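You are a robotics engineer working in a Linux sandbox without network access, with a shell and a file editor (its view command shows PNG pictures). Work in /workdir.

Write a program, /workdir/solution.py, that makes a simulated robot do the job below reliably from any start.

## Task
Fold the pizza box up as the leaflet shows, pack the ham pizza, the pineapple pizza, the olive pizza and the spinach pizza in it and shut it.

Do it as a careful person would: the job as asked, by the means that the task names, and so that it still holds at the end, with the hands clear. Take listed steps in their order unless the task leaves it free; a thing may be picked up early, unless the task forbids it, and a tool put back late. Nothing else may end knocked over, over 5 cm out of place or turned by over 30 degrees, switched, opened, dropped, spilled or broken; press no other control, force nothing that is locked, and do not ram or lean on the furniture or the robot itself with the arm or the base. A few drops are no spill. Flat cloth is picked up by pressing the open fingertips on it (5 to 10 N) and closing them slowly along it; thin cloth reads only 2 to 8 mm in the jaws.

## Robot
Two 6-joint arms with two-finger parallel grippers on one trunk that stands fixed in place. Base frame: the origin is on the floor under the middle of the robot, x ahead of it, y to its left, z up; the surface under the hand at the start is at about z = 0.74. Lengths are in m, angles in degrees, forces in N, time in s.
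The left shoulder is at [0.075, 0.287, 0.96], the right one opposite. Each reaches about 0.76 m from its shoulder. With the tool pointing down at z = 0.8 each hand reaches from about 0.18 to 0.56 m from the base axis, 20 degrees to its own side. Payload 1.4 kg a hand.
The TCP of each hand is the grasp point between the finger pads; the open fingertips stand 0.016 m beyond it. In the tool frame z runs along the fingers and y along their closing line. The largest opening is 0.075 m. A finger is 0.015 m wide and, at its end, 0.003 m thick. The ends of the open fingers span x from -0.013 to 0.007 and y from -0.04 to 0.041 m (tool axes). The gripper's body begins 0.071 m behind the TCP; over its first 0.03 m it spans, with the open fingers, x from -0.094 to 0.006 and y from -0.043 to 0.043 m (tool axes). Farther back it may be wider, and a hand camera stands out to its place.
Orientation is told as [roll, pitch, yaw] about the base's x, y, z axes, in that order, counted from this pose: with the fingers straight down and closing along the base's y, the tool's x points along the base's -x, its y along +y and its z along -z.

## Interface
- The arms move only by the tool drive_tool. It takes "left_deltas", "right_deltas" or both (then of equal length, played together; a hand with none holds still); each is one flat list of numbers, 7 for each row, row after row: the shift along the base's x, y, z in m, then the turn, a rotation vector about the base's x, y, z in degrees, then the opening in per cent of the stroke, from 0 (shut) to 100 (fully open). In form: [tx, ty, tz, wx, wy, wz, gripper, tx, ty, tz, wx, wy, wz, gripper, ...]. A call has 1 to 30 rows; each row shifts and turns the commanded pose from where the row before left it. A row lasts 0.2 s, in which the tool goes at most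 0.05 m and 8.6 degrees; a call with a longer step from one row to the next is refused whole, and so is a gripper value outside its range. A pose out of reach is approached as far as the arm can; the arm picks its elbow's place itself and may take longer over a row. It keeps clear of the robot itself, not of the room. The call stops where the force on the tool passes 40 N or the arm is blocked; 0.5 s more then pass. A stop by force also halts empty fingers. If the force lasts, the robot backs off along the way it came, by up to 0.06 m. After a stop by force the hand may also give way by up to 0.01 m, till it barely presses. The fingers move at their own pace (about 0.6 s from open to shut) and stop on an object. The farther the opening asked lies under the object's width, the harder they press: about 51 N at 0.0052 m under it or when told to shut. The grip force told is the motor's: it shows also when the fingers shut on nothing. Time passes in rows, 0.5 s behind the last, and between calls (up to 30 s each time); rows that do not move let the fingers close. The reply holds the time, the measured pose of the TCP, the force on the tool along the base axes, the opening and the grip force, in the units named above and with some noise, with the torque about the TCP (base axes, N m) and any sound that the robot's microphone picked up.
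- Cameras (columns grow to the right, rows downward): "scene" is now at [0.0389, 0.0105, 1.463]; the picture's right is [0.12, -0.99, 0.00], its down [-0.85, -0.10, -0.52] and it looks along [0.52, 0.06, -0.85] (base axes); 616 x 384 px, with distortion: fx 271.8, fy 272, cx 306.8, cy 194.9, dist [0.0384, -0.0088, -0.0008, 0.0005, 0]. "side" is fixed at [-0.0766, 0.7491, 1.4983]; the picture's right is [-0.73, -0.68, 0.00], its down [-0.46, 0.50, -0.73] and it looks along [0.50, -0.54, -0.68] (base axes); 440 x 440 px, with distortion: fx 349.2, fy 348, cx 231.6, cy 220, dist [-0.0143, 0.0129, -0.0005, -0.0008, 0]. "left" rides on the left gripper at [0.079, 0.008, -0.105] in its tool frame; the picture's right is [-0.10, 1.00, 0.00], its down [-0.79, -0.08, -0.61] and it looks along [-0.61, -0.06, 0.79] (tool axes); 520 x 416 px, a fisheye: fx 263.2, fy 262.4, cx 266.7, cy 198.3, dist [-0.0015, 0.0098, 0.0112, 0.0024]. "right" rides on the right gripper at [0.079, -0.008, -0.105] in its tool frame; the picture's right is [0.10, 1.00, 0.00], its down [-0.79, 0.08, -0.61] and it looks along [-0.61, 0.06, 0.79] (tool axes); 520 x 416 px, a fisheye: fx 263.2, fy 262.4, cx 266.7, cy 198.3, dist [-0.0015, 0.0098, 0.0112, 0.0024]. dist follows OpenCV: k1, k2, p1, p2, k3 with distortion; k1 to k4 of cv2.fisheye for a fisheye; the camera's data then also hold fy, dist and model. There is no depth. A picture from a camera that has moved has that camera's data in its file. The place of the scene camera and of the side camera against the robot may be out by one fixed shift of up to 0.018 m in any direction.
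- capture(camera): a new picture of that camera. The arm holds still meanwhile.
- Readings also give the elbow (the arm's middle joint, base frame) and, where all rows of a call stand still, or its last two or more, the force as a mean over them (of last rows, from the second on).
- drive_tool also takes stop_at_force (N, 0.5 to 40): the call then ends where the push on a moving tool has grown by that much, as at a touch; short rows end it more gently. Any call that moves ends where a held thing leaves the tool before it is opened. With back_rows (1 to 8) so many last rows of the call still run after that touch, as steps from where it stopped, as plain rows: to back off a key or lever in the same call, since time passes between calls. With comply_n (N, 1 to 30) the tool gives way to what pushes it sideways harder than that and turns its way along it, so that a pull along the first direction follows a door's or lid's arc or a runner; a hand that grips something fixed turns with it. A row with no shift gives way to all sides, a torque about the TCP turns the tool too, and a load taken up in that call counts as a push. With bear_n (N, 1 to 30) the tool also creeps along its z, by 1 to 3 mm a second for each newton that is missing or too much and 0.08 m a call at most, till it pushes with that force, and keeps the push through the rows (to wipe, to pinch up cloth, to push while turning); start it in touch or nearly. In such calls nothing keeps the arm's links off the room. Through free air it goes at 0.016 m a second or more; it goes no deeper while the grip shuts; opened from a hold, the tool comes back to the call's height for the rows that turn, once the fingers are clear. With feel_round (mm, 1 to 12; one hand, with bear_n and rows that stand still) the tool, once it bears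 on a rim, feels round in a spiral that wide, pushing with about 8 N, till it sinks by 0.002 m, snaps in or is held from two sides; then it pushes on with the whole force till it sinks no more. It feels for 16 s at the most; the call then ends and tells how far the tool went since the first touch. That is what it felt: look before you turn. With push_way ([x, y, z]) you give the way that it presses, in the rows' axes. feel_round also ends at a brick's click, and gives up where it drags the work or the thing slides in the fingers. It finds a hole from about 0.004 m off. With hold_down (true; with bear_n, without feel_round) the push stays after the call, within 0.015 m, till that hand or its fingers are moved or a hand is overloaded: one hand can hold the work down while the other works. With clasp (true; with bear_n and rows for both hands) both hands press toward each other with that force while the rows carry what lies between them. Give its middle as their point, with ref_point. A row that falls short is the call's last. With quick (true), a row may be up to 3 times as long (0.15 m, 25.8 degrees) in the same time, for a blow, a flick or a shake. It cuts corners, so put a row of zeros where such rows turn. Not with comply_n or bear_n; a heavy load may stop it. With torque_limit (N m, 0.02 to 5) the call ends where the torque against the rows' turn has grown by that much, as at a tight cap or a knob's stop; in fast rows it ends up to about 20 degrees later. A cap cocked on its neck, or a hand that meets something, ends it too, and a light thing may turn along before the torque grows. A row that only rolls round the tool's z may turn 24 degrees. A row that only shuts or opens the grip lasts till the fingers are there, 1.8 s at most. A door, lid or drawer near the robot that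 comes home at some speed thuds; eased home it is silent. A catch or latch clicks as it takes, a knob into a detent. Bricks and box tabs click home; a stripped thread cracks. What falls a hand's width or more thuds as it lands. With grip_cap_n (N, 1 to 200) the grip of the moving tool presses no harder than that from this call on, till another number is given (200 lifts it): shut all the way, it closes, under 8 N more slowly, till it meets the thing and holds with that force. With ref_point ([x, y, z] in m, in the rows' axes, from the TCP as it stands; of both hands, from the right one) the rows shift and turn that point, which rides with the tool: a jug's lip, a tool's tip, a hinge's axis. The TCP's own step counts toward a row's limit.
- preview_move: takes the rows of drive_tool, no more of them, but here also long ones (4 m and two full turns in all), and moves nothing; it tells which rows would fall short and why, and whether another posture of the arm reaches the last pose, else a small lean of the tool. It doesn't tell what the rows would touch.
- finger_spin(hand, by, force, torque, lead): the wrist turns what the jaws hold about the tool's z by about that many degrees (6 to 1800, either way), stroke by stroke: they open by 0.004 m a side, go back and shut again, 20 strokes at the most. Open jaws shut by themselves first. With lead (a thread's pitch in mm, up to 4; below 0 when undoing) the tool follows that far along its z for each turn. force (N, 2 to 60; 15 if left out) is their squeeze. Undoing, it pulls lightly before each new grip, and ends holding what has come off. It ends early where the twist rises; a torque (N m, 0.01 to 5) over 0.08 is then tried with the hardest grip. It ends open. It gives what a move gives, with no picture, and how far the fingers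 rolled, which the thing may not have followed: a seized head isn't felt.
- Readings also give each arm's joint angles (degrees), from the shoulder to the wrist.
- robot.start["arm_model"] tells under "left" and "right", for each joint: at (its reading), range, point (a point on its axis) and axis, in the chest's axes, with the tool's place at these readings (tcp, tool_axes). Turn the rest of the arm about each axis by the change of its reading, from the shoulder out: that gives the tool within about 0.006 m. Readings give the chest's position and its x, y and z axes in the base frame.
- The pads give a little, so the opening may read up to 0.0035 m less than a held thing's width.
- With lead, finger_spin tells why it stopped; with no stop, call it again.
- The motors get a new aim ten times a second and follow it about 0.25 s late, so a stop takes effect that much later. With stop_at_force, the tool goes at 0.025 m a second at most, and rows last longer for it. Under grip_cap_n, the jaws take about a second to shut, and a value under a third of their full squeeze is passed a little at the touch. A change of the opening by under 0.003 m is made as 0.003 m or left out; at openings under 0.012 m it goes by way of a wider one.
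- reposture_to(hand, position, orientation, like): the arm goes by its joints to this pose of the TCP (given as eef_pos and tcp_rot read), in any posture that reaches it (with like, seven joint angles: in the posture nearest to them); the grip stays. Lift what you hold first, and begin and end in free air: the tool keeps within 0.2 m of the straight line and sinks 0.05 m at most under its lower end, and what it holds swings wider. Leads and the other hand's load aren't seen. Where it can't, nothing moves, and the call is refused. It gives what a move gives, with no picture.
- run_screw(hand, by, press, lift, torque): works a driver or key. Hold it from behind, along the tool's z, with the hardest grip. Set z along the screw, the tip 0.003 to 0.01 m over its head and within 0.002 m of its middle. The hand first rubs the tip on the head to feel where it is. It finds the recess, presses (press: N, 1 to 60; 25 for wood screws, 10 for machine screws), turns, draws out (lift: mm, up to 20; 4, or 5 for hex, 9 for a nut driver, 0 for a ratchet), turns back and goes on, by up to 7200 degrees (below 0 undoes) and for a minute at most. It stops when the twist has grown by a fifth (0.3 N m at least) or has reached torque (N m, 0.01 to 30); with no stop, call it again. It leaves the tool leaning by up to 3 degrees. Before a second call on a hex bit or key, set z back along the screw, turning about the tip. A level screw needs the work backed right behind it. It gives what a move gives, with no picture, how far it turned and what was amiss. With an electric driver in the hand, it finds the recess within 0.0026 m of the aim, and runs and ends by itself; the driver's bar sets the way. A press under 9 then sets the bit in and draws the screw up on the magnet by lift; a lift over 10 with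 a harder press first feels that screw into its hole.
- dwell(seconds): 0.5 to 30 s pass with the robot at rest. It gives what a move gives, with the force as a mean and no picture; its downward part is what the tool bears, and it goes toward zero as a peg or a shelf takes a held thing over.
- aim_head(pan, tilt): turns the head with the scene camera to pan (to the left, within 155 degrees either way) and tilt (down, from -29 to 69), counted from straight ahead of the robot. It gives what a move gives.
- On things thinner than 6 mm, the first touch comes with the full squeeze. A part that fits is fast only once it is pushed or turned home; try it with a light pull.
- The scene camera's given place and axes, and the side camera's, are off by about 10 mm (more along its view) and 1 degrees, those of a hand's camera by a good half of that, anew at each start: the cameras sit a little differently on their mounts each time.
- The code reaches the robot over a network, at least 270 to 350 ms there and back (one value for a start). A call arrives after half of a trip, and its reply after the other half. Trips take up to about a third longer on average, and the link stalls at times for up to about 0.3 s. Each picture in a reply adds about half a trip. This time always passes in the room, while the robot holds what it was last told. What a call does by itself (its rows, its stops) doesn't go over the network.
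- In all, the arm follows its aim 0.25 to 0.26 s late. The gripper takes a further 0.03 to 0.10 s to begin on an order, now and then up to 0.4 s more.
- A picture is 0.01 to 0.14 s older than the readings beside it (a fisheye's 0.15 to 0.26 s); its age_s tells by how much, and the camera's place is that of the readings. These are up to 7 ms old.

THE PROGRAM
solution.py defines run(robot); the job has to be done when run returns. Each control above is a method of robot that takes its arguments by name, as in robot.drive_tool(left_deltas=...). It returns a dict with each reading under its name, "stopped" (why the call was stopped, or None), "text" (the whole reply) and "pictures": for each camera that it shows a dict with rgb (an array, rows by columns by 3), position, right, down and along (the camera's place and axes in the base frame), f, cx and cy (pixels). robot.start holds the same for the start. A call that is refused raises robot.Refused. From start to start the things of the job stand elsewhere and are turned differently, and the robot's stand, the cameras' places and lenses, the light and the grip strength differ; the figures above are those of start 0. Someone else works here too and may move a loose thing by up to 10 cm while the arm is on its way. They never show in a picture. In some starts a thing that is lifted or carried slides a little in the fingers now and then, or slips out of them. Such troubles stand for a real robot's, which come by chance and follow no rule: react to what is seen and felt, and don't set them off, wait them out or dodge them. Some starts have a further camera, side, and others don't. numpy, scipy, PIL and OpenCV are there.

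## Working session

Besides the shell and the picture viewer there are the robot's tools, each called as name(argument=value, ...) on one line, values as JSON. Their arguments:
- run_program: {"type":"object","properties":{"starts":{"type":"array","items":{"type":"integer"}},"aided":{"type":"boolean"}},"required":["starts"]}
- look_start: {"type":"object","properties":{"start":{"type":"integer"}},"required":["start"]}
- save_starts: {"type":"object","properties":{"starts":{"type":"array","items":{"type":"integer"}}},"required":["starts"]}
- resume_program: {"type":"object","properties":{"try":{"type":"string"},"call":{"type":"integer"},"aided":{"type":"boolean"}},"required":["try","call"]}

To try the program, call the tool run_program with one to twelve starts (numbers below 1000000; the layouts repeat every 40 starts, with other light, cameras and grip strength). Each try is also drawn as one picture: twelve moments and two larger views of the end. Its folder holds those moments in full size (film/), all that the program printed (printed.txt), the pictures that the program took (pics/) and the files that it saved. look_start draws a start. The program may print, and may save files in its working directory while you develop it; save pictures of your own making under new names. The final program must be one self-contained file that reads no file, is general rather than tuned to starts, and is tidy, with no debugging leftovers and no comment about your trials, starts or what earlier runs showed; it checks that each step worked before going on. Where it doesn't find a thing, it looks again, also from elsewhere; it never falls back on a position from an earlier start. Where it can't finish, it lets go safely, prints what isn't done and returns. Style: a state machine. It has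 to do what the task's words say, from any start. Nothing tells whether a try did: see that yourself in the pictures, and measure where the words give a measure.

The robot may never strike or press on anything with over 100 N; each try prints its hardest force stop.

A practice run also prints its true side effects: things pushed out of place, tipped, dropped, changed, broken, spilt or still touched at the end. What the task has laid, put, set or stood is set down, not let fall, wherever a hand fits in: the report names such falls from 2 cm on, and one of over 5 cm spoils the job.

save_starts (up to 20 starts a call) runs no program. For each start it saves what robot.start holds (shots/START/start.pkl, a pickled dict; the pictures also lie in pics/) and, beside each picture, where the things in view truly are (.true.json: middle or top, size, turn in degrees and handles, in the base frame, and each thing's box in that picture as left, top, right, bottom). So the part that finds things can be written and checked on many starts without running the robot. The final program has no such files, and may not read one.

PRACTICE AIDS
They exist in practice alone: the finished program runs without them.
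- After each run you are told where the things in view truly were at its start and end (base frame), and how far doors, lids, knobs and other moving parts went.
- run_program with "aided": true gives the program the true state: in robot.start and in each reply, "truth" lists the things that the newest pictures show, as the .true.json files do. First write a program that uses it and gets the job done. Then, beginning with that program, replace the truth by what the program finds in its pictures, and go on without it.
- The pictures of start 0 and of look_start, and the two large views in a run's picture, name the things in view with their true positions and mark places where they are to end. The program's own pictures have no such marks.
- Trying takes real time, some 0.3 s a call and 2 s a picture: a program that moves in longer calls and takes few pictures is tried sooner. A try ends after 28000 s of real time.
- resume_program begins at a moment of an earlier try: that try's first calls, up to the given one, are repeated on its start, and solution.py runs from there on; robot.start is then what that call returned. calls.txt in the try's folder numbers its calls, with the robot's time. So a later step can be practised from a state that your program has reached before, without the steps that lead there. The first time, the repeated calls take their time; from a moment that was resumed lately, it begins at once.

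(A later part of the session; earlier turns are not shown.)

```bash
cd /workdir && cat src/dev3.py && cat build.sh && wc -l fin/*
```

```text
# ================================================================ DEV ONLY
import pickle, glob, time, traceback
np.set_printoptions(precision=1, suppress=True, linewidth=200)
TN = {'left lid wing': 'left wing', 'right lid wing': 'right wing', 'lid flap': 'flap'}
AB = {n: {'lid': 'lid', 'flap': 'flap'}.get(n, ''.join(w[0] for w in n.split())) for n in NAMES}
fi = lambda v: ' '.join('%d' % round(x) for x in v)

class Tap:
    def __init__(s, robot, job): s.r, s.job, s.n, s.start, s.Refused = robot, job, 0, robot.start, robot.Refused
    def __getattr__(s, name):
        def call(**k):
            s.n += 1; r = getattr(s.r, name)(**k); s.job.see(r); return r
        return call

class Dev(Job):
    def __init__(s, robot):
        s.joints = []; s.T, s.shown, s.f, s.cks, s.looks, s.clock = {}, None, open('dev.txt', 'w'), [], [], 0
        tap = Tap(robot, s); ck = None
        if 'arm_model' not in robot.start or robot.start['clock'] > 0:
            st = robot.start; key = np.r_[st['clock'] * 20, st['left_joint angles'], st['right_joint angles']]
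            all_ = [c for f in sorted(glob.glob('/workdir/runs/*/ck.pkl')) for c in pickle.load(open(f, 'rb'))]
            ck = min(all_, key=lambda c: np.abs(c['key'] - key).sum()); print('resume', ck['state'], ck['n'], np.abs(ck['key'] - key).sum().round(1))
            tap.start = {**ck['start'], **{k: v for k, v in st.items() if k != 'arm_model'}}; tap.n = ck['n']
        super().__init__(tap)
        s.start = {k: v for k, v in tap.start.items() if k != 'pictures'}
        if ck:
            s.belief.state, s.belief.spread = ck['belief']; s.T = ck['T']; s.state = State[ck['state']]
            s.__dict__.update(ck['job'])
            for h, a in s.arms.items():
                a.__dict__.update(ck['arms'][h]); a.want = Pose(**a.want)
        s.see(robot.start)
    def see(s, r):
        for t in r.get('truth', []) or []:
            n = t['name'].replace('pizza box ', ''); s.T[TN.get(n, n)] = t
        if 'left_eef_pos' in r: s.last = r; s.clock = r['clock']
    def truth(s):
        t = s.T.get('pizza box')
        if not t: return s.belief.state[:17].copy()
        return np.r_[1000 * np.array(t['centre'][:2]), (t['yaw'] + 270) % 360 - 180, [s.T[n]['now'] if n in s.T else 0 for n in NAMES[1:]]]
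    def log(s, *a): print(s.robot.n, *a, file=s.f, flush=True)
    def angles(s, v, old=None): return ' '.join('%s=%d' % (AB[n], round(a)) for k, (n, a) in enumerate(zip(NAMES[1:], v[3:])) if abs(a - (0 if old is None else old[3 + k])) > 1.6)
    def send(s, arm, rows, cap):
        n = s.clicks; stop, short = super().send(arm, rows, cap)
        s.extra = (stop[:90] if stop else '') + ' CLICK' * (s.clicks - n) + (' '.join(l[-110:] for l in s.last['text'].splitlines() if 'short by' in l))
        if s.extra: s.log('!!', s.extra)
        return stop, short
    def show(s, tag, arm):
        tr = s.truth(); o, A = table_frame(*tr[:3]); r = s.last; h = arm.name
        if s.shown is None: s.shown = np.zeros(17)
        ch = s.angles(tr, s.shown); box = fi(tr[:3]) if np.abs(tr[:3] - s.shown[:3]).max() > 1.5 else ''
        m = np.abs(tr - s.shown) > 1.6; m[:3] = bool(box); s.shown[m] = tr[m]
        s.log(tag, '%s[%s] e[%s] F[%s] w%.0f/%.0f |' % (h[0].upper(), fi((arm.place() - o) @ A), fi((arm.place() - arm.want.place) @ A), fi(-np.array(r[h + '_wrist_force']) @ A), arm.width, r[h + '_grasp_force']), box, ch)
    def do(s, arm, poses, frame=None):
        frame = frame or s.belief.frame()
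        for _, g in groupby(poses, lambda p: p.cap):
            g = list(g); cut = [k + 1 for k, p in enumerate(g[:-1]) if p.hold >= SPLIT]
            for a, b in zip([0] + cut, cut + [len(g)]):
                super().do(arm, g[a:b], frame); s.show('do', arm)
    def travel(s, arm, pose, frame=None):
        super().travel(arm, pose, frame); s.show('go', arm)
    def picture(s, arm=None, view=None, frame=None):
        p = super().picture(arm, view, frame); p.n = s.robot.n; p.truth = s.truth(); return p
    def study(s, pictures, panel=None, angles=(), moved=4):
        picture = pictures[-1]
        s.looks.append(dict(pics=[dict(n=p.n, cam=p.name, joints=p.joints) for p in pictures], n=picture.n, belief=(s.belief.state.copy(), s.belief.spread.copy()), panel=panel, angles=list(angles), moved=moved, truth=picture.truth))
        t = time.process_time(); fit = super().study(pictures, panel, angles, moved); t = time.process_time() - t
        e = s.belief.state[:17] - picture.truth
        s.log('SEE', picture.n, picture.name, panel or '', 'FAIL' if not fit else 'sh %.2f' % fit.share() + (' %.2f a=%d' % (fit.share(panel), s.belief[panel]) if panel else ''), 'err', e[:3], ' '.join('%s%+d' % (AB[n], round(x)) for n, x in zip(NAMES[1:], e[3:]) if abs(x) > 3), '%.1fs' % t)
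        return fit
    def level(s, flap):
        r = super().level(flap); s.log('LEVEL %.1f %.2f' % (r, 0.5 - s.left.moment @ s.belief.frame()[1] @ np.cross(UP, flap.out) / (flap.force * s.left.width))); return r
    def drive(s, arm, aims, cap):
        super().drive(arm, aims, cap)
        s.joints.append(dict(n=s.robot.n, h=arm.name, wanted=arm.wanted.copy(), trim=arm.trim.copy(), lead=arm.lead.copy(), read=arm.read_joints.copy(), sent=arm.chain.inverse(*arm.sent, arm.wanted)[0], push=arm.want.push.copy(), z=arm.want.place[2] - TABLE, rows=len(aims)))
    def calibrate(s, arm):
        super().calibrate(arm); s.log('offset', arm.name, arm.offset, s.belief.state[MOUNT[arm.name]])
    def checkpoint(s):
        s.robot.dwell(seconds=0.5); r = s.last
        s.cks.append(dict(key=np.r_[r['clock'] * 20, r['left_joint angles'], r['right_joint angles']], n=s.robot.n, state=s.state.name, start=s.start, T=dict(s.T),
            belief=(s.belief.state.copy(), s.belief.spread.copy()), job={k: pickle.loads(pickle.dumps(getattr(s, k))) for k in KEEP},
            arms={h: {**{k: np.copy(getattr(a, k)) for k in ('wanted', 'lead', 'trim')}, 'sent': a.sent, 'last_aim': getattr(a, 'last_aim', None), 'want': dict(a.want.__dict__)} for h, a in s.arms.items()}))
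        s.save(); s.log('CHECKPOINT', s.state.name)
    def save(s):
        pickle.dump(s.joints, open('joints.pkl', 'wb')); pickle.dump(s.cks, open('ck.pkl', 'wb')); pickle.dump((s.start, s.looks), open('looks.pkl', 'wb'))
    def arrange(s, ways, later=()):
        s.checkpoint(); w = super().arrange(ways, later)
        s.log('ARRANGE', type(w).__name__, getattr(w, 'panel', ''), [w is x for x in ways].index(True), 'room %d' % s.room(w.needs())[0]); return w
    def carry(s, placing, grip):
        s.log('CARRY', placing, grip.place); super().carry(placing, grip)
    def step(s):
        old = s.state; super().step(); tr = s.truth()
        if old is not s.state:
            line = '%s %ds [%s] %s' % (old.name, s.clock, fi(tr[:3]), s.angles(tr, getattr(s, 'told', None))); s.told = tr; print(line); s.log('==', line)
        if s.setbacks[s.state] >= MAX_SETBACKS and SKIP and s.state.name != STOP_AFTER:
            s.log('SKIP', s.state.name); print('SKIP', s.state.name); s.belief.reset(np.arange(17), tr, [6, 6, 2] + [2] * 14); s.state = list(State)[list(State).index(s.state) + 1]
        if old.name == STOP_AFTER and old is not s.state or s.setbacks[s.state] >= MAX_SETBACKS:
            s.checkpoint(); raise SystemExit
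    def free_hands(s):
        s.log('SETBACK'); print('  at call', s.robot.n, s.angles(s.truth())); super().free_hands()

def run(robot):
    job = Dev(robot)
    try:
        job.run()
    except SystemExit:
        pass
    finally:
        job.save()
SKIP = True
KEEP = ('things', 'board', 'packed')
#!/bin/bash
# build.sh STOP_AFTER MAX_SETBACKS SPLIT   (no arguments: the final program)
cd /workdir; cat fin/[a-h]_*.py > solution.py
if [ -n "$1" ]; then cat src/dev3.py >> solution.py; echo "STOP_AFTER, MAX_SETBACKS, SPLIT = '$1', ${2:-2}, ${3:-5}" >> solution.py; [ -f exp3.py ] && cat exp3.py >> solution.py; fi
python3 -m py_compile solution.py && wc -l solution.py
  127 fin/a_base.py
  102 fin/b_box.py
  287 fin/c_vision.py
   95 fin/d_scene.py
  196 fin/e_motion.py
  292 fin/f_moves.py
  184 fin/g_worker.py
  363 fin/h_job.py
 1646 total
```

```bash
cd /workdir && cat fin/a_base.py fin/b_box.py
```

```text
"""Fold a pizza box from its flat blank, pack four pizzas in it and shut it.

Lengths are in mm, angles in degrees, forces in N. The box frame lies on the table under the middle
of the box's floor, with u toward the lid, v to the left and z up.
"""
import re
from collections import Counter
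from copy import deepcopy
from dataclasses import dataclass, field, replace
from enum import Enum
from itertools import groupby, product

import cv2
import numpy as np
from scipy.ndimage import gaussian_filter1d
from scipy.spatial.transform import Rotation

HANDS = ('left', 'right')
TABLE = 740.0
OPEN = 75.0
UP = np.array([0.0, 0.0, 1.0])
DOWN = np.diag([-1.0, 1.0, -1.0])
DEGREE = np.pi / 180


def sin(degrees):
    return np.sin(degrees * DEGREE)


def cos(degrees):
    return np.cos(degrees * DEGREE)


def vec(*parts):
    return np.array(parts, float)


def unit(vectors):
    return vectors / (np.linalg.norm(vectors, axis=-1, keepdims=True) + 1e-12)


def rotation(degrees):
    return cv2.Rodrigues(np.asarray(degrees, float) * DEGREE)[0]


def turned(matrices, vectors):
    return (matrices @ vectors[..., None])[..., 0]


def turn_of(matrices):
    """Rotation vectors, in degrees."""
    sine = (matrices - np.swapaxes(matrices, -1, -2))[..., (2, 0, 1), (1, 2, 0)] / 2
    angle = np.arctan2(np.linalg.norm(sine, axis=-1), (np.trace(matrices, axis1=-2, axis2=-1) - 1) / 2)
    return unit(sine) * angle[..., None] / DEGREE


def yaw(degrees):
    return rotation((0, 0, degrees))


def pitch(degrees):
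    return rotation((0, degrees, 0))


def lean(toward, degrees):
    """The turn that tips the upright toward a level direction."""
    return rotation(vec(-toward[1], toward[0], 0) * degrees)


def table_frame(x, y, heading):
    return vec(x, y, TABLE), yaw(heading)


# ---------------------------------------------------------------- the arms

JOINTS = [0, 1, 3, 4, 5, 6]
STIFFNESS = vec(80, 80, 80, 10, 10, 10) * 1000 * DEGREE ** 2
FRICTION = vec(0.15, 1.15, 0.87, 0.65, 0.7, 0.6)
SAG = vec(0, -0.05, -0.25, 0.05, 0, 0)


class Chain:
    """Kinematics of one arm, for one posture or for many at once."""

    def __init__(self, model, chest):
        self.rest = np.array(model['at'])[JOINTS]
        self.limits = np.array(model['range'], float)[JOINTS].T
        self.points = 1000 * (np.array(model['point'])[JOINTS] + chest)
        self.axes = unit(np.array(model['axis'])[JOINTS])
        self.spins = np.cross(np.eye(3), self.axes[:, None])
        self.tcp = 1000 * (np.array(model['tcp']) + chest)
        self.tool = Rotation.from_matrix(np.array(model['tool_axes']).T).as_matrix()

    def forward(self, joints, point=np.zeros(3)):
        """Place of a point of the tool, the tool's axes, and how both move with each joint."""
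        angles = (joints - self.rest)[..., None, None]
        steps = np.eye(3) + sin(angles) * self.spins + (1 - cos(angles)) * (self.spins @ self.spins)
        turn, shift = np.eye(3), np.zeros(3)
        points, axes = np.empty((2, *joints.shape, 3))
        for i in range(6):
            points[..., i, :], axes[..., i, :] = turn @ self.points[i] + shift, turn @ self.axes[i]
            turn = turn @ steps[..., i, :, :]
            shift = points[..., i, :] - turn @ self.points[i]
        tool = turn @ self.tool
        place = turn @ self.tcp + shift + turned(tool, point)
        rates = np.concatenate([np.cross(axes, place[..., None, :] - points) * DEGREE, axes], -1)
        return place, tool, np.swapaxes(rates, -1, -2)

    def inverse(self, place, tool, joints=None, point=np.zeros(3), limits=None):
        """Joint angles for a pose, found from a guess, and by how much they miss it."""
        if joints is None:
            way, sense = place - self.points[0], self.axes[0, 2]
            swing = sense * np.arctan2(way[..., 1], way[..., 0]) / DEGREE
            roll = (swing + sense * np.arctan2(tool[..., 0, 1], tool[..., 1, 1]) / DEGREE + 180) % 360 - 180
            joints = np.stack(np.broadcast_arrays(swing, 30.0, 90.0, 60.0, 90.0, roll), -1)
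        weight = vec(1, 1, 1, 1.75, 1.75, 1.75)
        for _ in range(16):
            at, axes, rates = self.forward(joints, point)
            error = np.concatenate([place - at, turn_of(tool @ np.swapaxes(axes, -1, -2))], -1) * weight
            if np.abs(error).max() < 0.05:
                break
            rates = np.swapaxes(rates * weight[:, None], -1, -2)
            step = np.linalg.solve(rates @ np.swapaxes(rates, -1, -2) + 0.01 * np.eye(6), rates @ error[..., None])[..., 0]
            joints = joints + step / np.maximum(np.abs(step).max(-1, keepdims=True) / 20, 1)
            if limits is not None:
                joints = np.clip(joints, *limits)
        return joints, np.linalg.norm(error, axis=-1)


# ---------------------------------------------------------------- the box

CARD = 3.0


def both_sides(name, parent, outline):
    mirrored = [(u, -v) for u, v in outline]
    return {'left ' + name: (parent.format('left'), outline), 'right ' + name: (parent.format('right'), mirrored)}


# Each panel of the blank: the panel that it hangs on, and its outline, beginning with its hinge.
PANELS = {
    'floor': (None, [(-89, -94), (-89, 94), (89, 94), (89, -94)]),
    **both_sides('side', 'floor', [(-86, 94), (86, 94), (86, 142), (-86, 142)]),
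    **both_sides('front ear', '{} side', [(-86, 140), (-86, 97), (-146, 97), (-146, 131), (-126, 140)]),
    **both_sides('back ear', '{} side', [(86, 140), (86, 97), (141, 97), (141, 131), (121, 140)]),
    'front wall': ('floor', [(-89, -95), (-89, 95), (-137, 95), (-137, -95)]),
    'wall top': ('front wall', [(-137, -91.5), (-137, 91.5), (-144.5, 91.5), (-144.5, -91.5)]),
    'inner wall': ('wall top', [(-144.5, -91), (-144.5, 91), (-191, 88), (-191, -88)]),
    'back wall': ('floor', [(89, -94.5), (89, 94.5), (137, 94.5), (137, -94.5)]),
    'lid': ('back wall', [(137, -90.5), (137, 90.5), (305, 90.5), (305, -90.5)]),
    **both_sides('wing', 'lid', [(297, 90.5), (143, 90.5), (152, 107), (168, 120), (186, 130), (283, 130)]),
    'flap': ('lid', [(305, -86.5), (305, 86.5), (345.5, 74), (345.5, -74)]),
}
NAMES = list(PANELS)
SLOTS = [((-82.7, 35), (-82.7, 68)), ((-82.7, -35), (-82.7, -68))]
CUT, INSIDE, OUTSIDE, SLOT = range(4)


class Blank:
    """The panels as a hinged body, with the edges, creases and slots that pictures show of it."""

    def __init__(self):
        self.outlines = [np.array([(u, v, 0) for u, v in outline], float) for _, outline in PANELS.values()]
        self.parents = [NAMES.index(parent) if parent else 0 for parent, _ in PANELS.values()]
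        self.outward = []
        for corners in self.outlines:
            normals = unit(np.cross(np.roll(corners, -1, 0) - corners, UP))
            self.outward.append(normals * np.sign(normals[0] @ (corners[0] - corners.mean(0))))
        self.carries = np.eye(len(NAMES), dtype=bool)
        for k in range(1, len(NAMES)):
            self.carries[k] |= self.carries[self.parents[k]]
        marks = [(0, SLOT, vec(*a, 0), vec(*b, 0), vec(1, 0, 0)) for a, b in SLOTS]
        for k, corners in enumerate(self.outlines[1:], 1):
            for i, (a, b) in enumerate(zip(corners, np.roll(corners, -1, 0))):
                pieces = round(np.linalg.norm(b - a) / 28)
                kinds = (INSIDE, OUTSIDE) if i == 0 else () if self.bears_hinge(k, (a + b) / 2) else (CUT,)
                cuts = np.linspace(a, b, pieces + 1)
                marks += [(k, kind, *ends, self.outward[k][i]) for kind in kinds for ends in zip(cuts, cuts[1:])]
        self.panel, self.kind, starts, ends, self.across = map(np.array, zip(*marks))
        self.points = np.linspace(0.92 * starts + 0.08 * ends, 0.08 * starts + 0.92 * ends, 8, axis=1)

    def bears_hinge(self, k, point):
        return any(abs((point - self.outlines[j][0]) @ self.outward[j][0]) < 0.5
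                   for j in range(1, len(NAMES)) if self.parents[j] == k)

    def pose(self, origin, axes, folds):
        """Turn and shift that take each panel from the blank to its place, and the hinges' points and axes."""
        turns, shifts, pivots, hinges = [axes], [origin + UP * CARD / 2], [], []
        for k in range(1, len(NAMES)):
            turn, shift = turns[self.parents[k]], shifts[self.parents[k]]
            hinge = np.cross(UP, self.outward[k][0])
            pivots.append(turn @ self.outlines[k][0] + shift)
            hinges.append(turn @ hinge)
            turns.append(turn @ rotation(hinge * folds[k - 1]))
            shifts.append(pivots[-1] - turns[-1] @ self.outlines[k][0])
        return np.array(turns), np.array(shifts), np.array(pivots), np.array(hinges)

    def crossings(self, turns, shifts, eye, points):
        """For each panel, the share of the way from the eye to each point at which it is met, or infinity."""
        shares = []
        for turn, shift, corners, normals in zip(turns, shifts, self.outlines, self.outward):
            start, way = (eye - shift) @ turn, (points - eye) @ turn
            share = -start[2] / (way[..., 2] + 1e-9)
            inside = ((start + share[..., None] * way) @ normals.T < (corners * normals).sum(1) + 0.5).all(-1)
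            shares.append(np.where(inside & (share > 0), share, np.inf))
        return np.array(shares)

    def marks(self, turns, shifts, eye):
        """Points along each mark, the way across it, whether the eye sees them, and how the mark looks."""
        turn, above = turns[self.panel], turns[np.array(self.parents)[self.panel], :, 2]
        points = np.einsum('mij,mkj->mki', turn, self.points) + shifts[self.panel, None]
        face, across, to_eye = turn[:, :, 2], np.einsum('mij,mj->mi', turn, self.across), eye - points.mean(1)
        bend = (face * above).sum(1)
        corner = (face + above) / np.maximum(1 + bend, 0.6)[:, None]
        near_face = face * (np.sign((face * to_eye).sum(1)) * ((across * to_eye).sum(1) < 0))[:, None]
        kind = self.kind[:, None]
        points += CARD / 2 * np.select([kind == CUT, kind == INSIDE, kind == OUTSIDE], [near_face, corner, -corner], 0.5 * face)[:, None]
        shares = self.crossings(turns, shifts, eye, points)
        own = np.nonzero(self.kind == CUT)[0]
        shares[self.panel[own], own] = np.inf
        seen = shares.min(0) > 0.998
        seen[(self.kind == OUTSIDE) & (bend > 0.8) & (face[:, 2] > 0.5)] = False
        alone = np.isinf(self.crossings(turns, shifts, eye, points.mean(1) + 6 * across).min(0))
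        on_wood = (self.kind == CUT) & alone & (np.abs(face[:, 2]) > 0.7)
        faint = (self.kind == INSIDE) & (bend > 0.9)
        return points, across, seen, on_wood, faint


BLANK = Blank()
```

```bash
cd /workdir && cat fin/e_motion.py fin/g_worker.py
```

```text
# ---------------------------------------------------------------- poses and the room for them

FULL_GRIP, PIZZA_GRIP = 200, 4.5
TIP, PADS, PALM_EDGE = (-1, 16), (-1, 12), (-90, -71)
IN_ROOM, ON_TABLE = (np.zeros(3), np.eye(3)), table_frame(0, 0, 0)

# Slices through the hand and its camera: z, least and greatest x, half width, share of the opening added to it.
SLICES = [(16, -6, 5, 3, 0.5), (-2, -20, 6, 8, 0.5), (-20, -36, 6, 16, 0.5), (-38, -50, 6, 22, 0.5), (-55, -66, 6, 27, 0.5),
          (-72, -94, 6, 27, 0.5), (-72, -94, 6, 43, 0), (-101, -94, 6, 45, 0), (-135, -76, -12, 30, 0),
          (-175, -76, -12, 30, 0), (-215, -76, -12, 30, 0), (-96, 68, 104, 20, 0), (-125, 60, 104, 20, 0)]
HAND = np.array([(x, side * half, z) for z, *ends, half, _ in SLICES for x in ends for side in (-1, 1)], float)
JAWS = np.array([(0, side * share, 0) for *_, share in SLICES for _ in range(2) for side in (-1, 1)])


@dataclass
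class Pose:
    """Where a spot of the hand is to be, how the tool is turned from straight down, and what it does there."""
    place: np.ndarray
    turn: np.ndarray = field(default_factory=lambda: np.eye(3))
    gap: float = 0.0
    finger: float = 0.0  # the spot lies on the finger at -1 or 1, or between them
    push: np.ndarray = field(default_factory=lambda: np.zeros(3))
    spot: tuple = TIP
    speed: float = 150.0
    grip: bool = False  # the jaws are told to shut, and the gap is what they should meet
    cap: float = FULL_GRIP
    hold: float = 0.0  # seconds

    @property
    def tool(self):
        return self.turn @ DOWN

    @property
    def point(self):
        return vec(self.spot[0], self.finger * self.gap / 2, self.spot[1])

    def but(self, **changes):
        return replace(self, **changes)

    def moved(self, shift, **changes):
        return self.but(place=self.place + shift, **changes)

    def free(self, shift, **changes):
        """The same pose, shifted, with nothing pressed or held."""
        return self.moved(shift, **{'push': np.zeros(3), 'speed': 150.0, 'grip': False, 'cap': FULL_GRIP, 'hold': 0.0, **changes})

    def within(self, frame):
        origin, axes = frame
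        return self.but(place=origin + axes @ self.place, turn=axes @ self.turn, push=axes @ self.push)


def block(frame, low, high):
    """A solid, as the normals and offsets of its faces."""
    origin, axes = frame
    normals = np.r_[axes.T, -axes.T]
    return normals, np.r_[high, np.negative(low)] + normals @ origin


def disc(foot):
    """A pizza as a solid."""
    normals = np.array([(cos(bearing), sin(bearing), 0) for bearing in range(0, 360, 30)] + [UP])
    return normals, normals @ foot + np.where(normals[:, 2], PIZZA_TOP, PIZZA_RADIUS)


def clearance(points, solids):
    """How far the nearest of some points is from the nearest solid."""
    return np.min([(points @ normals.T - offsets).max(-1).min(-1) for normals, offsets in solids], 0)


STAND = block(ON_TABLE, (-999, -999, -999), (160, 999, 108))


class Arm:
    """Turns wanted poses into rows, allowing for the joints' offsets, friction and give."""

    def __init__(self, name, start, belief):
        self.name, self.belief, self.side = name, belief, 1 if name == 'left' else -1
        self.chain = Chain(start['arm_model'][name], np.array(start['chest position']))
        self.limits = self.chain.limits + [[1], [-1]]
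        self.read(start)
        self.sent = self.measured
        self.relax()

    def read(self, reply):
        tool = Rotation.from_euler('xyz', reply[self.name + '_tcp_rot'], degrees=True).as_matrix() @ DOWN
        self.measured = 1000 * np.array(reply[self.name + '_eef_pos']), tool
        self.read_joints = self.chain.inverse(*self.measured, np.array(reply[self.name + '_joint angles'])[JOINTS])[0]
        self.width, self.moment = 1000 * reply[self.name + '_width'], 1000 * np.array(reply[self.name + '_moment'])

    def relax(self):
        """Take the pose that the arm is in as the wanted one."""
        self.wanted, self.lead, self.trim = self.read_joints, np.zeros(6), np.zeros(6)
        place, tool, _ = self.chain.forward(self.joints, Pose(UP).point)
        self.want = Pose(place, tool @ DOWN, self.width)

    @property
    def offset(self):
        return self.belief.state[OFFSET[self.name]]

    @property
    def joints(self):
        return self.read_joints + self.offset

    def place(self, **changes):
        """Where the wanted pose's spot is."""
        return self.chain.forward(self.joints, self.want.but(gap=self.width, **changes).point)[0]

    def solve(self, places, tools, points, guess=None):
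        """The joint readings for poses, within the joints' ranges, and by how much they miss."""
        joints, miss = self.chain.inverse(places, tools, guess if guess is None else guess + self.offset, points, self.limits + self.offset)
        return joints - self.offset, miss

    def give(self, readings, points, pushes):
        """How much farther the joints have to be sent to exert a force."""
        rates = self.chain.forward(readings + self.offset, points)[2][..., :3, :]
        return turned(np.swapaxes(rates, -1, -2), pushes) / STIFFNESS

    def room(self, readings, gaps, solids, give=0):
        """The least of the hand's distances from the solids and the stand, and of the joints' from their stops."""
        hand = HAND + np.asarray(gaps)[..., None, None] * JAWS
        (place, tool, _), (aim, aim_tool, _) = self.chain.forward(readings + self.offset), self.chain.forward(readings + give)
        stops = np.min([bound for joints in (readings, readings + give) for bound in (joints - self.limits[0], self.limits[1] - joints)], (0, -1))
        return np.min([clearance(place[..., None, :] + hand @ np.swapaxes(tool, -1, -2), solids),
                       clearance(aim[..., None, :] + hand @ np.swapaxes(aim_tool, -1, -2), [STAND]),
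                       3 * stops, 140 - np.linalg.norm(aim - self.chain.forward(readings)[0], axis=-1)], 0)

    def room_for(self, poses, frames, solids):
        """The room that the tightest of some poses leaves, in each of many frames."""
        origins, axes = (part[:, None] for part in frames)
        places, tools, points, pushes, gaps = (np.array([getattr(pose, name) for pose in poses]) for name in ('place', 'tool', 'point', 'push', 'gap'))
        readings, miss = self.solve(origins + turned(axes, places), axes @ tools, points)
        return (self.room(readings, gaps, solids, self.give(readings, points, turned(axes, pushes))) - miss).min(1)

    def aim(self, readings, gap, give=0):
        readings = readings + self.trim
        self.lead, self.wanted = np.clip(self.lead + (readings - self.wanted) / 0.15, -1, 1), readings
        self.last_aim = *self.chain.forward(np.clip(readings + SAG + FRICTION * self.lead + give, *self.limits))[:2], gap
        return self.last_aim

    def toward(self, goal):
        """Aims, one for each row, that take the wanted pose straight to a goal."""
        old, self.want, aims = self.want, goal, []
        if old.cap < FULL_GRIP <= goal.cap:
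            old = old.but(gap=self.width)
        twist = turn_of(goal.turn @ old.turn.T)
        count = 1 + int(max(np.linalg.norm(goal.place - old.place) / (0.2 * goal.speed), np.linalg.norm(twist) / (4 if goal.push.any() else 7),
                            np.linalg.norm(goal.push - old.push) / 5, abs(goal.gap - old.gap) / 20))
        for share in np.arange(1, count + 1) / count:
            place, point, push, gap = ((1 - share) * getattr(old, name) + share * getattr(goal, name) for name in ('place', 'point', 'push', 'gap'))
            readings = self.solve(place, rotation(share * twist) @ old.tool, point, self.wanted)[0]
            aims.append(self.aim(readings, 0 if goal.grip else gap, self.give(readings, point, push)))
        return aims + aims[-1:] * round(goal.hold / 0.2)

    def route(self, goal, solids):
        """Aims that take the hand over or round the solids to a goal, by the joints."""
        home, best = vec(300, 170 * self.side), None
        heights, pulls = np.array([(height, pull) for height in (0, 110, 150, 200, 250) for pull in (0, 0.6)]).T
        stations = [np.tile(self.wanted, (len(heights), 1))]
        for pose, share in ((self.want, 0), (self.want, 1), (goal, 1), (goal, 0)):
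            places = np.c_[pose.place[:2] + share * pulls[:, None] * (home - pose.place[:2]), np.maximum(pose.place[2], TABLE + heights)]
            stations.append(self.solve(places, np.tile(pose.tool, (len(places), 1, 1)), pose.point)[0])
        stations.append(np.tile(self.solve(goal.place, goal.tool, goal.point)[0], (len(heights), 1)))
        for way in np.swapaxes(stations, 0, 1):
            places, _, _ = self.chain.forward(way)
            times = np.maximum(np.linalg.norm(np.diff(places, axis=0), axis=1) / (0.28 * goal.speed), np.abs(np.diff(way, axis=0)).max(1) / 7)
            path = np.concatenate([np.linspace(a, b, int(time + 1.9))[1:] for a, b, time in zip(way, way[1:], times)] + [way[-1:]])
            cost = len(path) + np.sum(np.maximum(30 - self.room(path, np.full(len(path), goal.gap), solids), 0) ** 2) / 40
            if best is None or cost < best[0]:
                best = cost, path
        self.want, self.trim = goal, np.zeros(6)
        aims = [self.aim(readings, 0 if goal.grip else goal.gap) for readings in best[1]]
        return aims + aims[-1:] * round(goal.hold / 0.2)

    def correct(self, limit=1.5):
        """Send the joints on by what they lag behind, up to some degrees in all."""
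        wanted = self.solve(self.want.place, self.want.tool, self.want.point, self.wanted)[0]
        self.trim = np.clip(self.trim + wanted - self.read_joints, -limit, limit)

    def realign(self):
        """In free air the arm follows its commands, so a wide gap means that count of them has been lost."""
        expected = self.chain.forward(self.read_joints + SAG + FRICTION * self.lead)[:2]
        if np.linalg.norm(expected[0] - self.sent[0]) > 14:
            self.sent = expected

    def rows(self, aims):
        """Rows for drive_tool, and the aim that each of them serves."""
        rows, owners = [], []
        for k, (place, tool, gap) in enumerate(aims):
            shift, twist = place - self.sent[0], turn_of(tool @ self.sent[1].T)
            count = 1 + int(max(np.linalg.norm(shift) / 49, np.linalg.norm(twist) / 8.5))
            rows += [[*shift / count / 1000, *twist / count, np.clip(100 * gap / OPEN, 0, 100)]] * count
            owners += [k] * count
            self.sent = place, tool
        return np.array(rows), owners


# ---------------------------------------------------------------- acting, looking and planning

ENOUGH, PLENTY = 8.0, 20.0
PLACINGS = np.array(list(product(range(200, 461, 20), range(20, 341, 20), range(-30, 31, 10))), float)
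CAMERA_VIEWS = {
    'left': [((40, 30, 150), ACROSS @ pitch(8)), ((20, 0, 115), yaw(-45)), ((0, 0, 115), lean((0, -1), 30)), ((90, 0, 120), pitch(-10)),
             ((0, -20, 120), yaw(75) @ pitch(-5)), ((0, 0, 115), lean((0, 1), 30)), ((90, 0, 115), pitch(-25) @ ACROSS),
             ((-20, 0, 120), ACROSS @ pitch(-12)), ((0, -50, 130), pitch(-10))],
    'right': [((0, -70, 150), yaw(90) @ pitch(-5)), ((0, -50, 115), yaw(55) @ pitch(-15)), ((10, -50, 115), lean((0, -1), 25) @ pitch(-5)),
              ((-30, -60, 120), lean((0, -1), 25) @ yaw(125)), ((40, -80, 130), yaw(35) @ pitch(-24)), ((30, -30, 120), yaw(80) @ pitch(-25))]}


class Setback(Exception):
    """A step has failed; the hands are to be freed before it is tried again."""


def table_frames(placings):
    return np.c_[placings[:, :2], np.full(len(placings), TABLE)], Rotation.from_rotvec(np.outer(placings[:, 2], UP), degrees=True).as_matrix()


class Worker:
    """The robot with what it knows of the table."""

    def __init__(self, robot):
        self.robot, self.belief = robot, Belief()
        self.arms = {name: Arm(name, robot.start, self.belief) for name in HANDS}
        self.left, self.right = self.arms.values()
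        self.things, self.clicks = {}, 0

    def other(self, arm):
        return self.right if arm is self.left else self.left

    def send(self, arm, rows, cap):
        """One call of drive_tool; gives what stopped it, and how far it fell short."""
        reply = self.robot.drive_tool(**{arm.name + '_deltas': rows.ravel().tolist()}, grip_cap_n=float(cap))
        for each in self.arms.values():
            each.read(reply)
        self.clicks += sum(line.count('click') for line in reply['text'].splitlines() if line.startswith('heard'))
        return reply['stopped'], [1000 * float(short) for short in re.findall(r'short by ([\d.]+) m', reply['text'])]

    def drive(self, arm, aims, cap):
        """A stop slackens both arms, falling short only one; the move goes on if no harm was done."""
        rows, owners = arm.rows(aims)
        for first in range(0, len(rows), 30):
            stop, short = self.send(arm, rows[first:first + 30], cap)
            for each in self.arms.values() if stop else [arm] * bool(short):
                each.sent = each.measured
            if stop and ('held thing' not in stop or cap == PIZZA_GRIP):
                raise Setback(stop)
            if max(short, default=0) > 8:
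                raise Setback(f'the {arm.name} hand falls short')
            if stop:
                helper = self.other(arm)
                if helper.want.push.any():
                    self.drive(helper, [helper.last_aim], helper.want.cap)
                row = min(first + int(re.search(r'row (\d+)', stop)[1]), len(rows))
                return self.drive(arm, aims[owners[row - 1]:], cap)
            if short and len(rows) > first + 30:
                return self.drive(arm, aims[owners[first + 30]:], cap)

    def do(self, arm, poses, frame=None):
        """Go straight from pose to pose."""
        frame = frame or self.belief.frame()
        for cap, group in groupby(poses, lambda pose: pose.cap):
            self.drive(arm, [aim for pose in group for aim in arm.toward(pose.within(frame))], cap)

    def travel(self, arm, pose, frame=None):
        """Go through the air to a pose."""
        helper = self.other(arm)
        body = block(helper.chain.forward(helper.joints)[:2], (-94, -45, -215), (104, 45, -60))
        solids = [*self.things.values(), body, block(ON_TABLE, (-999, -999, -999), (999, 999, 0)), *self.box_solids() * bool(self.things)]
        self.drive(arm, arm.route(pose.within(frame or self.belief.frame()), solids), pose.cap)

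    def perform(self, arm, poses, frame=None):
        """Travel to the first pose, take out the arm's lag at the second, and go on through the others."""
        self.travel(arm, poses[0], frame)
        self.do(arm, [poses[1].but(hold=max(poses[1].hold, 0.4))], frame)
        arm.correct()
        self.do(arm, poses[2:], frame)

    def let_go(self, arm):
        """Stop pushing and draw the hand back along its fingers."""
        self.do(arm, [arm.want.free(0), arm.want.free(95 * arm.want.turn[:, 2])], IN_ROOM)

    def park(self, arm):
        rest = Pose(vec(240, 460 * arm.side, 240), gap=OPEN)
        if np.linalg.norm(arm.place() - rest.within(ON_TABLE).place) > 50:
            self.travel(arm, rest.but(hold=0.2), ON_TABLE)
            arm.realign()

    def picture(self, arm=None, view=None, frame=None):
        """A picture from a hand at rest or from the head, with its camera put where it is believed to be."""
        name = arm.name if arm else 'scene'
        if view:
            self.travel(arm, view.but(hold=0.2), frame)
        if arm:
            self.drive(arm, [arm.last_aim], arm.want.cap)
        picture = Picture(name, self.robot.capture(camera=name)['pictures'][name], arm)
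        self.belief.place(picture)
        if arm:
            picture.shade_fingers(picture.project(picture.tips))
        return picture

    def study(self, pictures, panel=None, angles=(), moved=4):
        """Fit the box to pictures, trying each of the angles for one panel; tells whether they bear a fit out."""
        self.belief.loosen(FOLDS, np.where(np.abs(self.belief.state[FOLDS]) > 8, 1.5, 0.3))
        for doubt in (moved, 22):
            self.belief.loosen(BOX, (doubt, doubt, doubt / 3))
            fit = self.belief.interpret(pictures, panel, angles)
            if min(fit.share(), fit.share(panel or 'floor')) > 0.7:
                self.belief.state, self.belief.spread = fit.state, fit.spread
                return fit
        return None

    def look(self, arm, views, panel=None, angles=ANY_ANGLE, moved=4):
        """Find the box anew and measure a panel's angle, from other places if the first don't show it."""
        for shift, angles in ((0, angles), (vec(20, -15 * arm.side, 35), ANY_ANGLE)):
            pictures = [self.picture(arm, view.moved(shift)) for view in views]
            if self.study(pictures, panel, angles, moved):
                for picture in pictures:
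                    self.belief.place(picture)
                return pictures
        raise Setback(f'the {panel or "box"} is not where it should be')

    def calibrate(self, arm):
        """Learn the arm's offsets and its camera's mount from views of the box."""
        views = [Pose(vec(*place), turn, OPEN) for place, turn in CAMERA_VIEWS[arm.name]]
        rooms = [min(self.room({arm.name: [view]})[0], 25) for view in views]
        pictures = [self.picture(arm, views[k]) for k in sorted(np.argsort(np.negative(rooms), kind='stable')[:len(views) * 2 // 3])]
        self.belief.sight_fingertips(pictures)
        if sum(self.study([picture], moved=0) is None for picture in pictures) > 1:
            raise Setback(f'the {arm.name} camera does not show the box')

    def box_solids(self, panels=NAMES):
        turns, shifts, _, _ = BLANK.pose(np.zeros(3), np.eye(3), self.belief.state[FOLDS])
        shapes = [BLANK.outlines[k] @ turns[k].T + shifts[k] for k in map(NAMES.index, panels)]
        return [block(self.belief.frame(), corners.min(0) - 99 * UP, corners.max(0)) for corners in shapes]

    def room(self, needs, placings=None, solids=()):
        """The room that the arms have for their poses, with the box where it is or at other placings."""
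        frames = table_frames(self.belief.state[None, BOX] if placings is None else placings)
        return np.min([self.arms[hand].room_for(poses, frames, [*self.things.values(), *solids]) for hand, poses in needs.items()], 0)

    def box_room(self, placings):
        turns, shifts, _, _ = BLANK.pose(np.zeros(3), np.eye(3), self.belief.state[FOLDS])
        points = turned(turns[BLANK.panel], BLANK.points[:, 3]) + shifts[BLANK.panel]
        origins, axes = table_frames(placings)
        return clearance(origins[:, None] + points @ np.swapaxes(axes, 1, 2), self.things.values())

    def best_placing(self, ways, later):
        """Where to take the box for the most room now and at the next steps: the room, the placing and the grip for it."""
        here = self.belief.state[BOX]
        free = np.min([self.box_room(here + share * (PLACINGS - here)) + slack for share, slack in ((0.25, 14), (0.5, 10), (0.75, 5), (1, 0))], 0)
        chosen = free >= min(np.percentile(free, 98), 0)
        placings, free = PLACINGS[chosen], free[chosen]
        grips = wall_grips()
        lid = self.box_solids(('lid', 'left wing', 'flap'))
        handles = [np.minimum(self.room({'left': [grip]}, placings), self.room({'left': [grip]}, solids=lid)) + 6 for grip in grips]
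        now, *then = (np.max([self.room(way.needs(), placings) for way in step], 0) for step in (ways, *later))
        room = np.min([now, free + 6, np.max(handles, 0)], 0)
        scores = np.minimum(room, PLENTY) + 2 * np.minimum(room - ENOUGH, 0) - np.abs(placings - here) @ (0.01, 0.01, 0.06)
        k = np.argmax(scores + sum(0.6 * np.clip(each, 0, 14) for each in then))
        return room[k], placings[k], grips[np.argmax(np.minimum(handles, PLENTY)[:, k])]

    def arrange(self, ways, later=()):
        """The way to do a step that leaves the arms room; the box is moved first where none does."""
        room = max(self.room(way.needs())[0] for way in ways)
        if room < ENOUGH and self.belief['left side'] > 60:
            better, placing, grip = self.best_placing(ways, later)
            if better > room + 4:
                self.carry(placing, grip)
        return max(ways, key=lambda way: min(self.room(way.needs())[0], PLENTY))

    def carry(self, placing, grip):
        """Slide the box to another place by its left side wall."""
        view = grip.free(vec(0, -30, 85), gap=OPEN)
        self.park(self.right)
        self.look(self.left, [view])
        self.perform(self.left, [grip.free(55 * UP, gap=40), grip.free(0, gap=40), grip.but(hold=0.8)])
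        self.do(self.left, [grip.but(hold=0.4), grip.free(0, gap=26), grip.free(65 * UP, gap=26)], table_frame(*placing))
        self.belief.reset(BOX, placing, 0)
        self.look(self.left, [view], moved=10)
```

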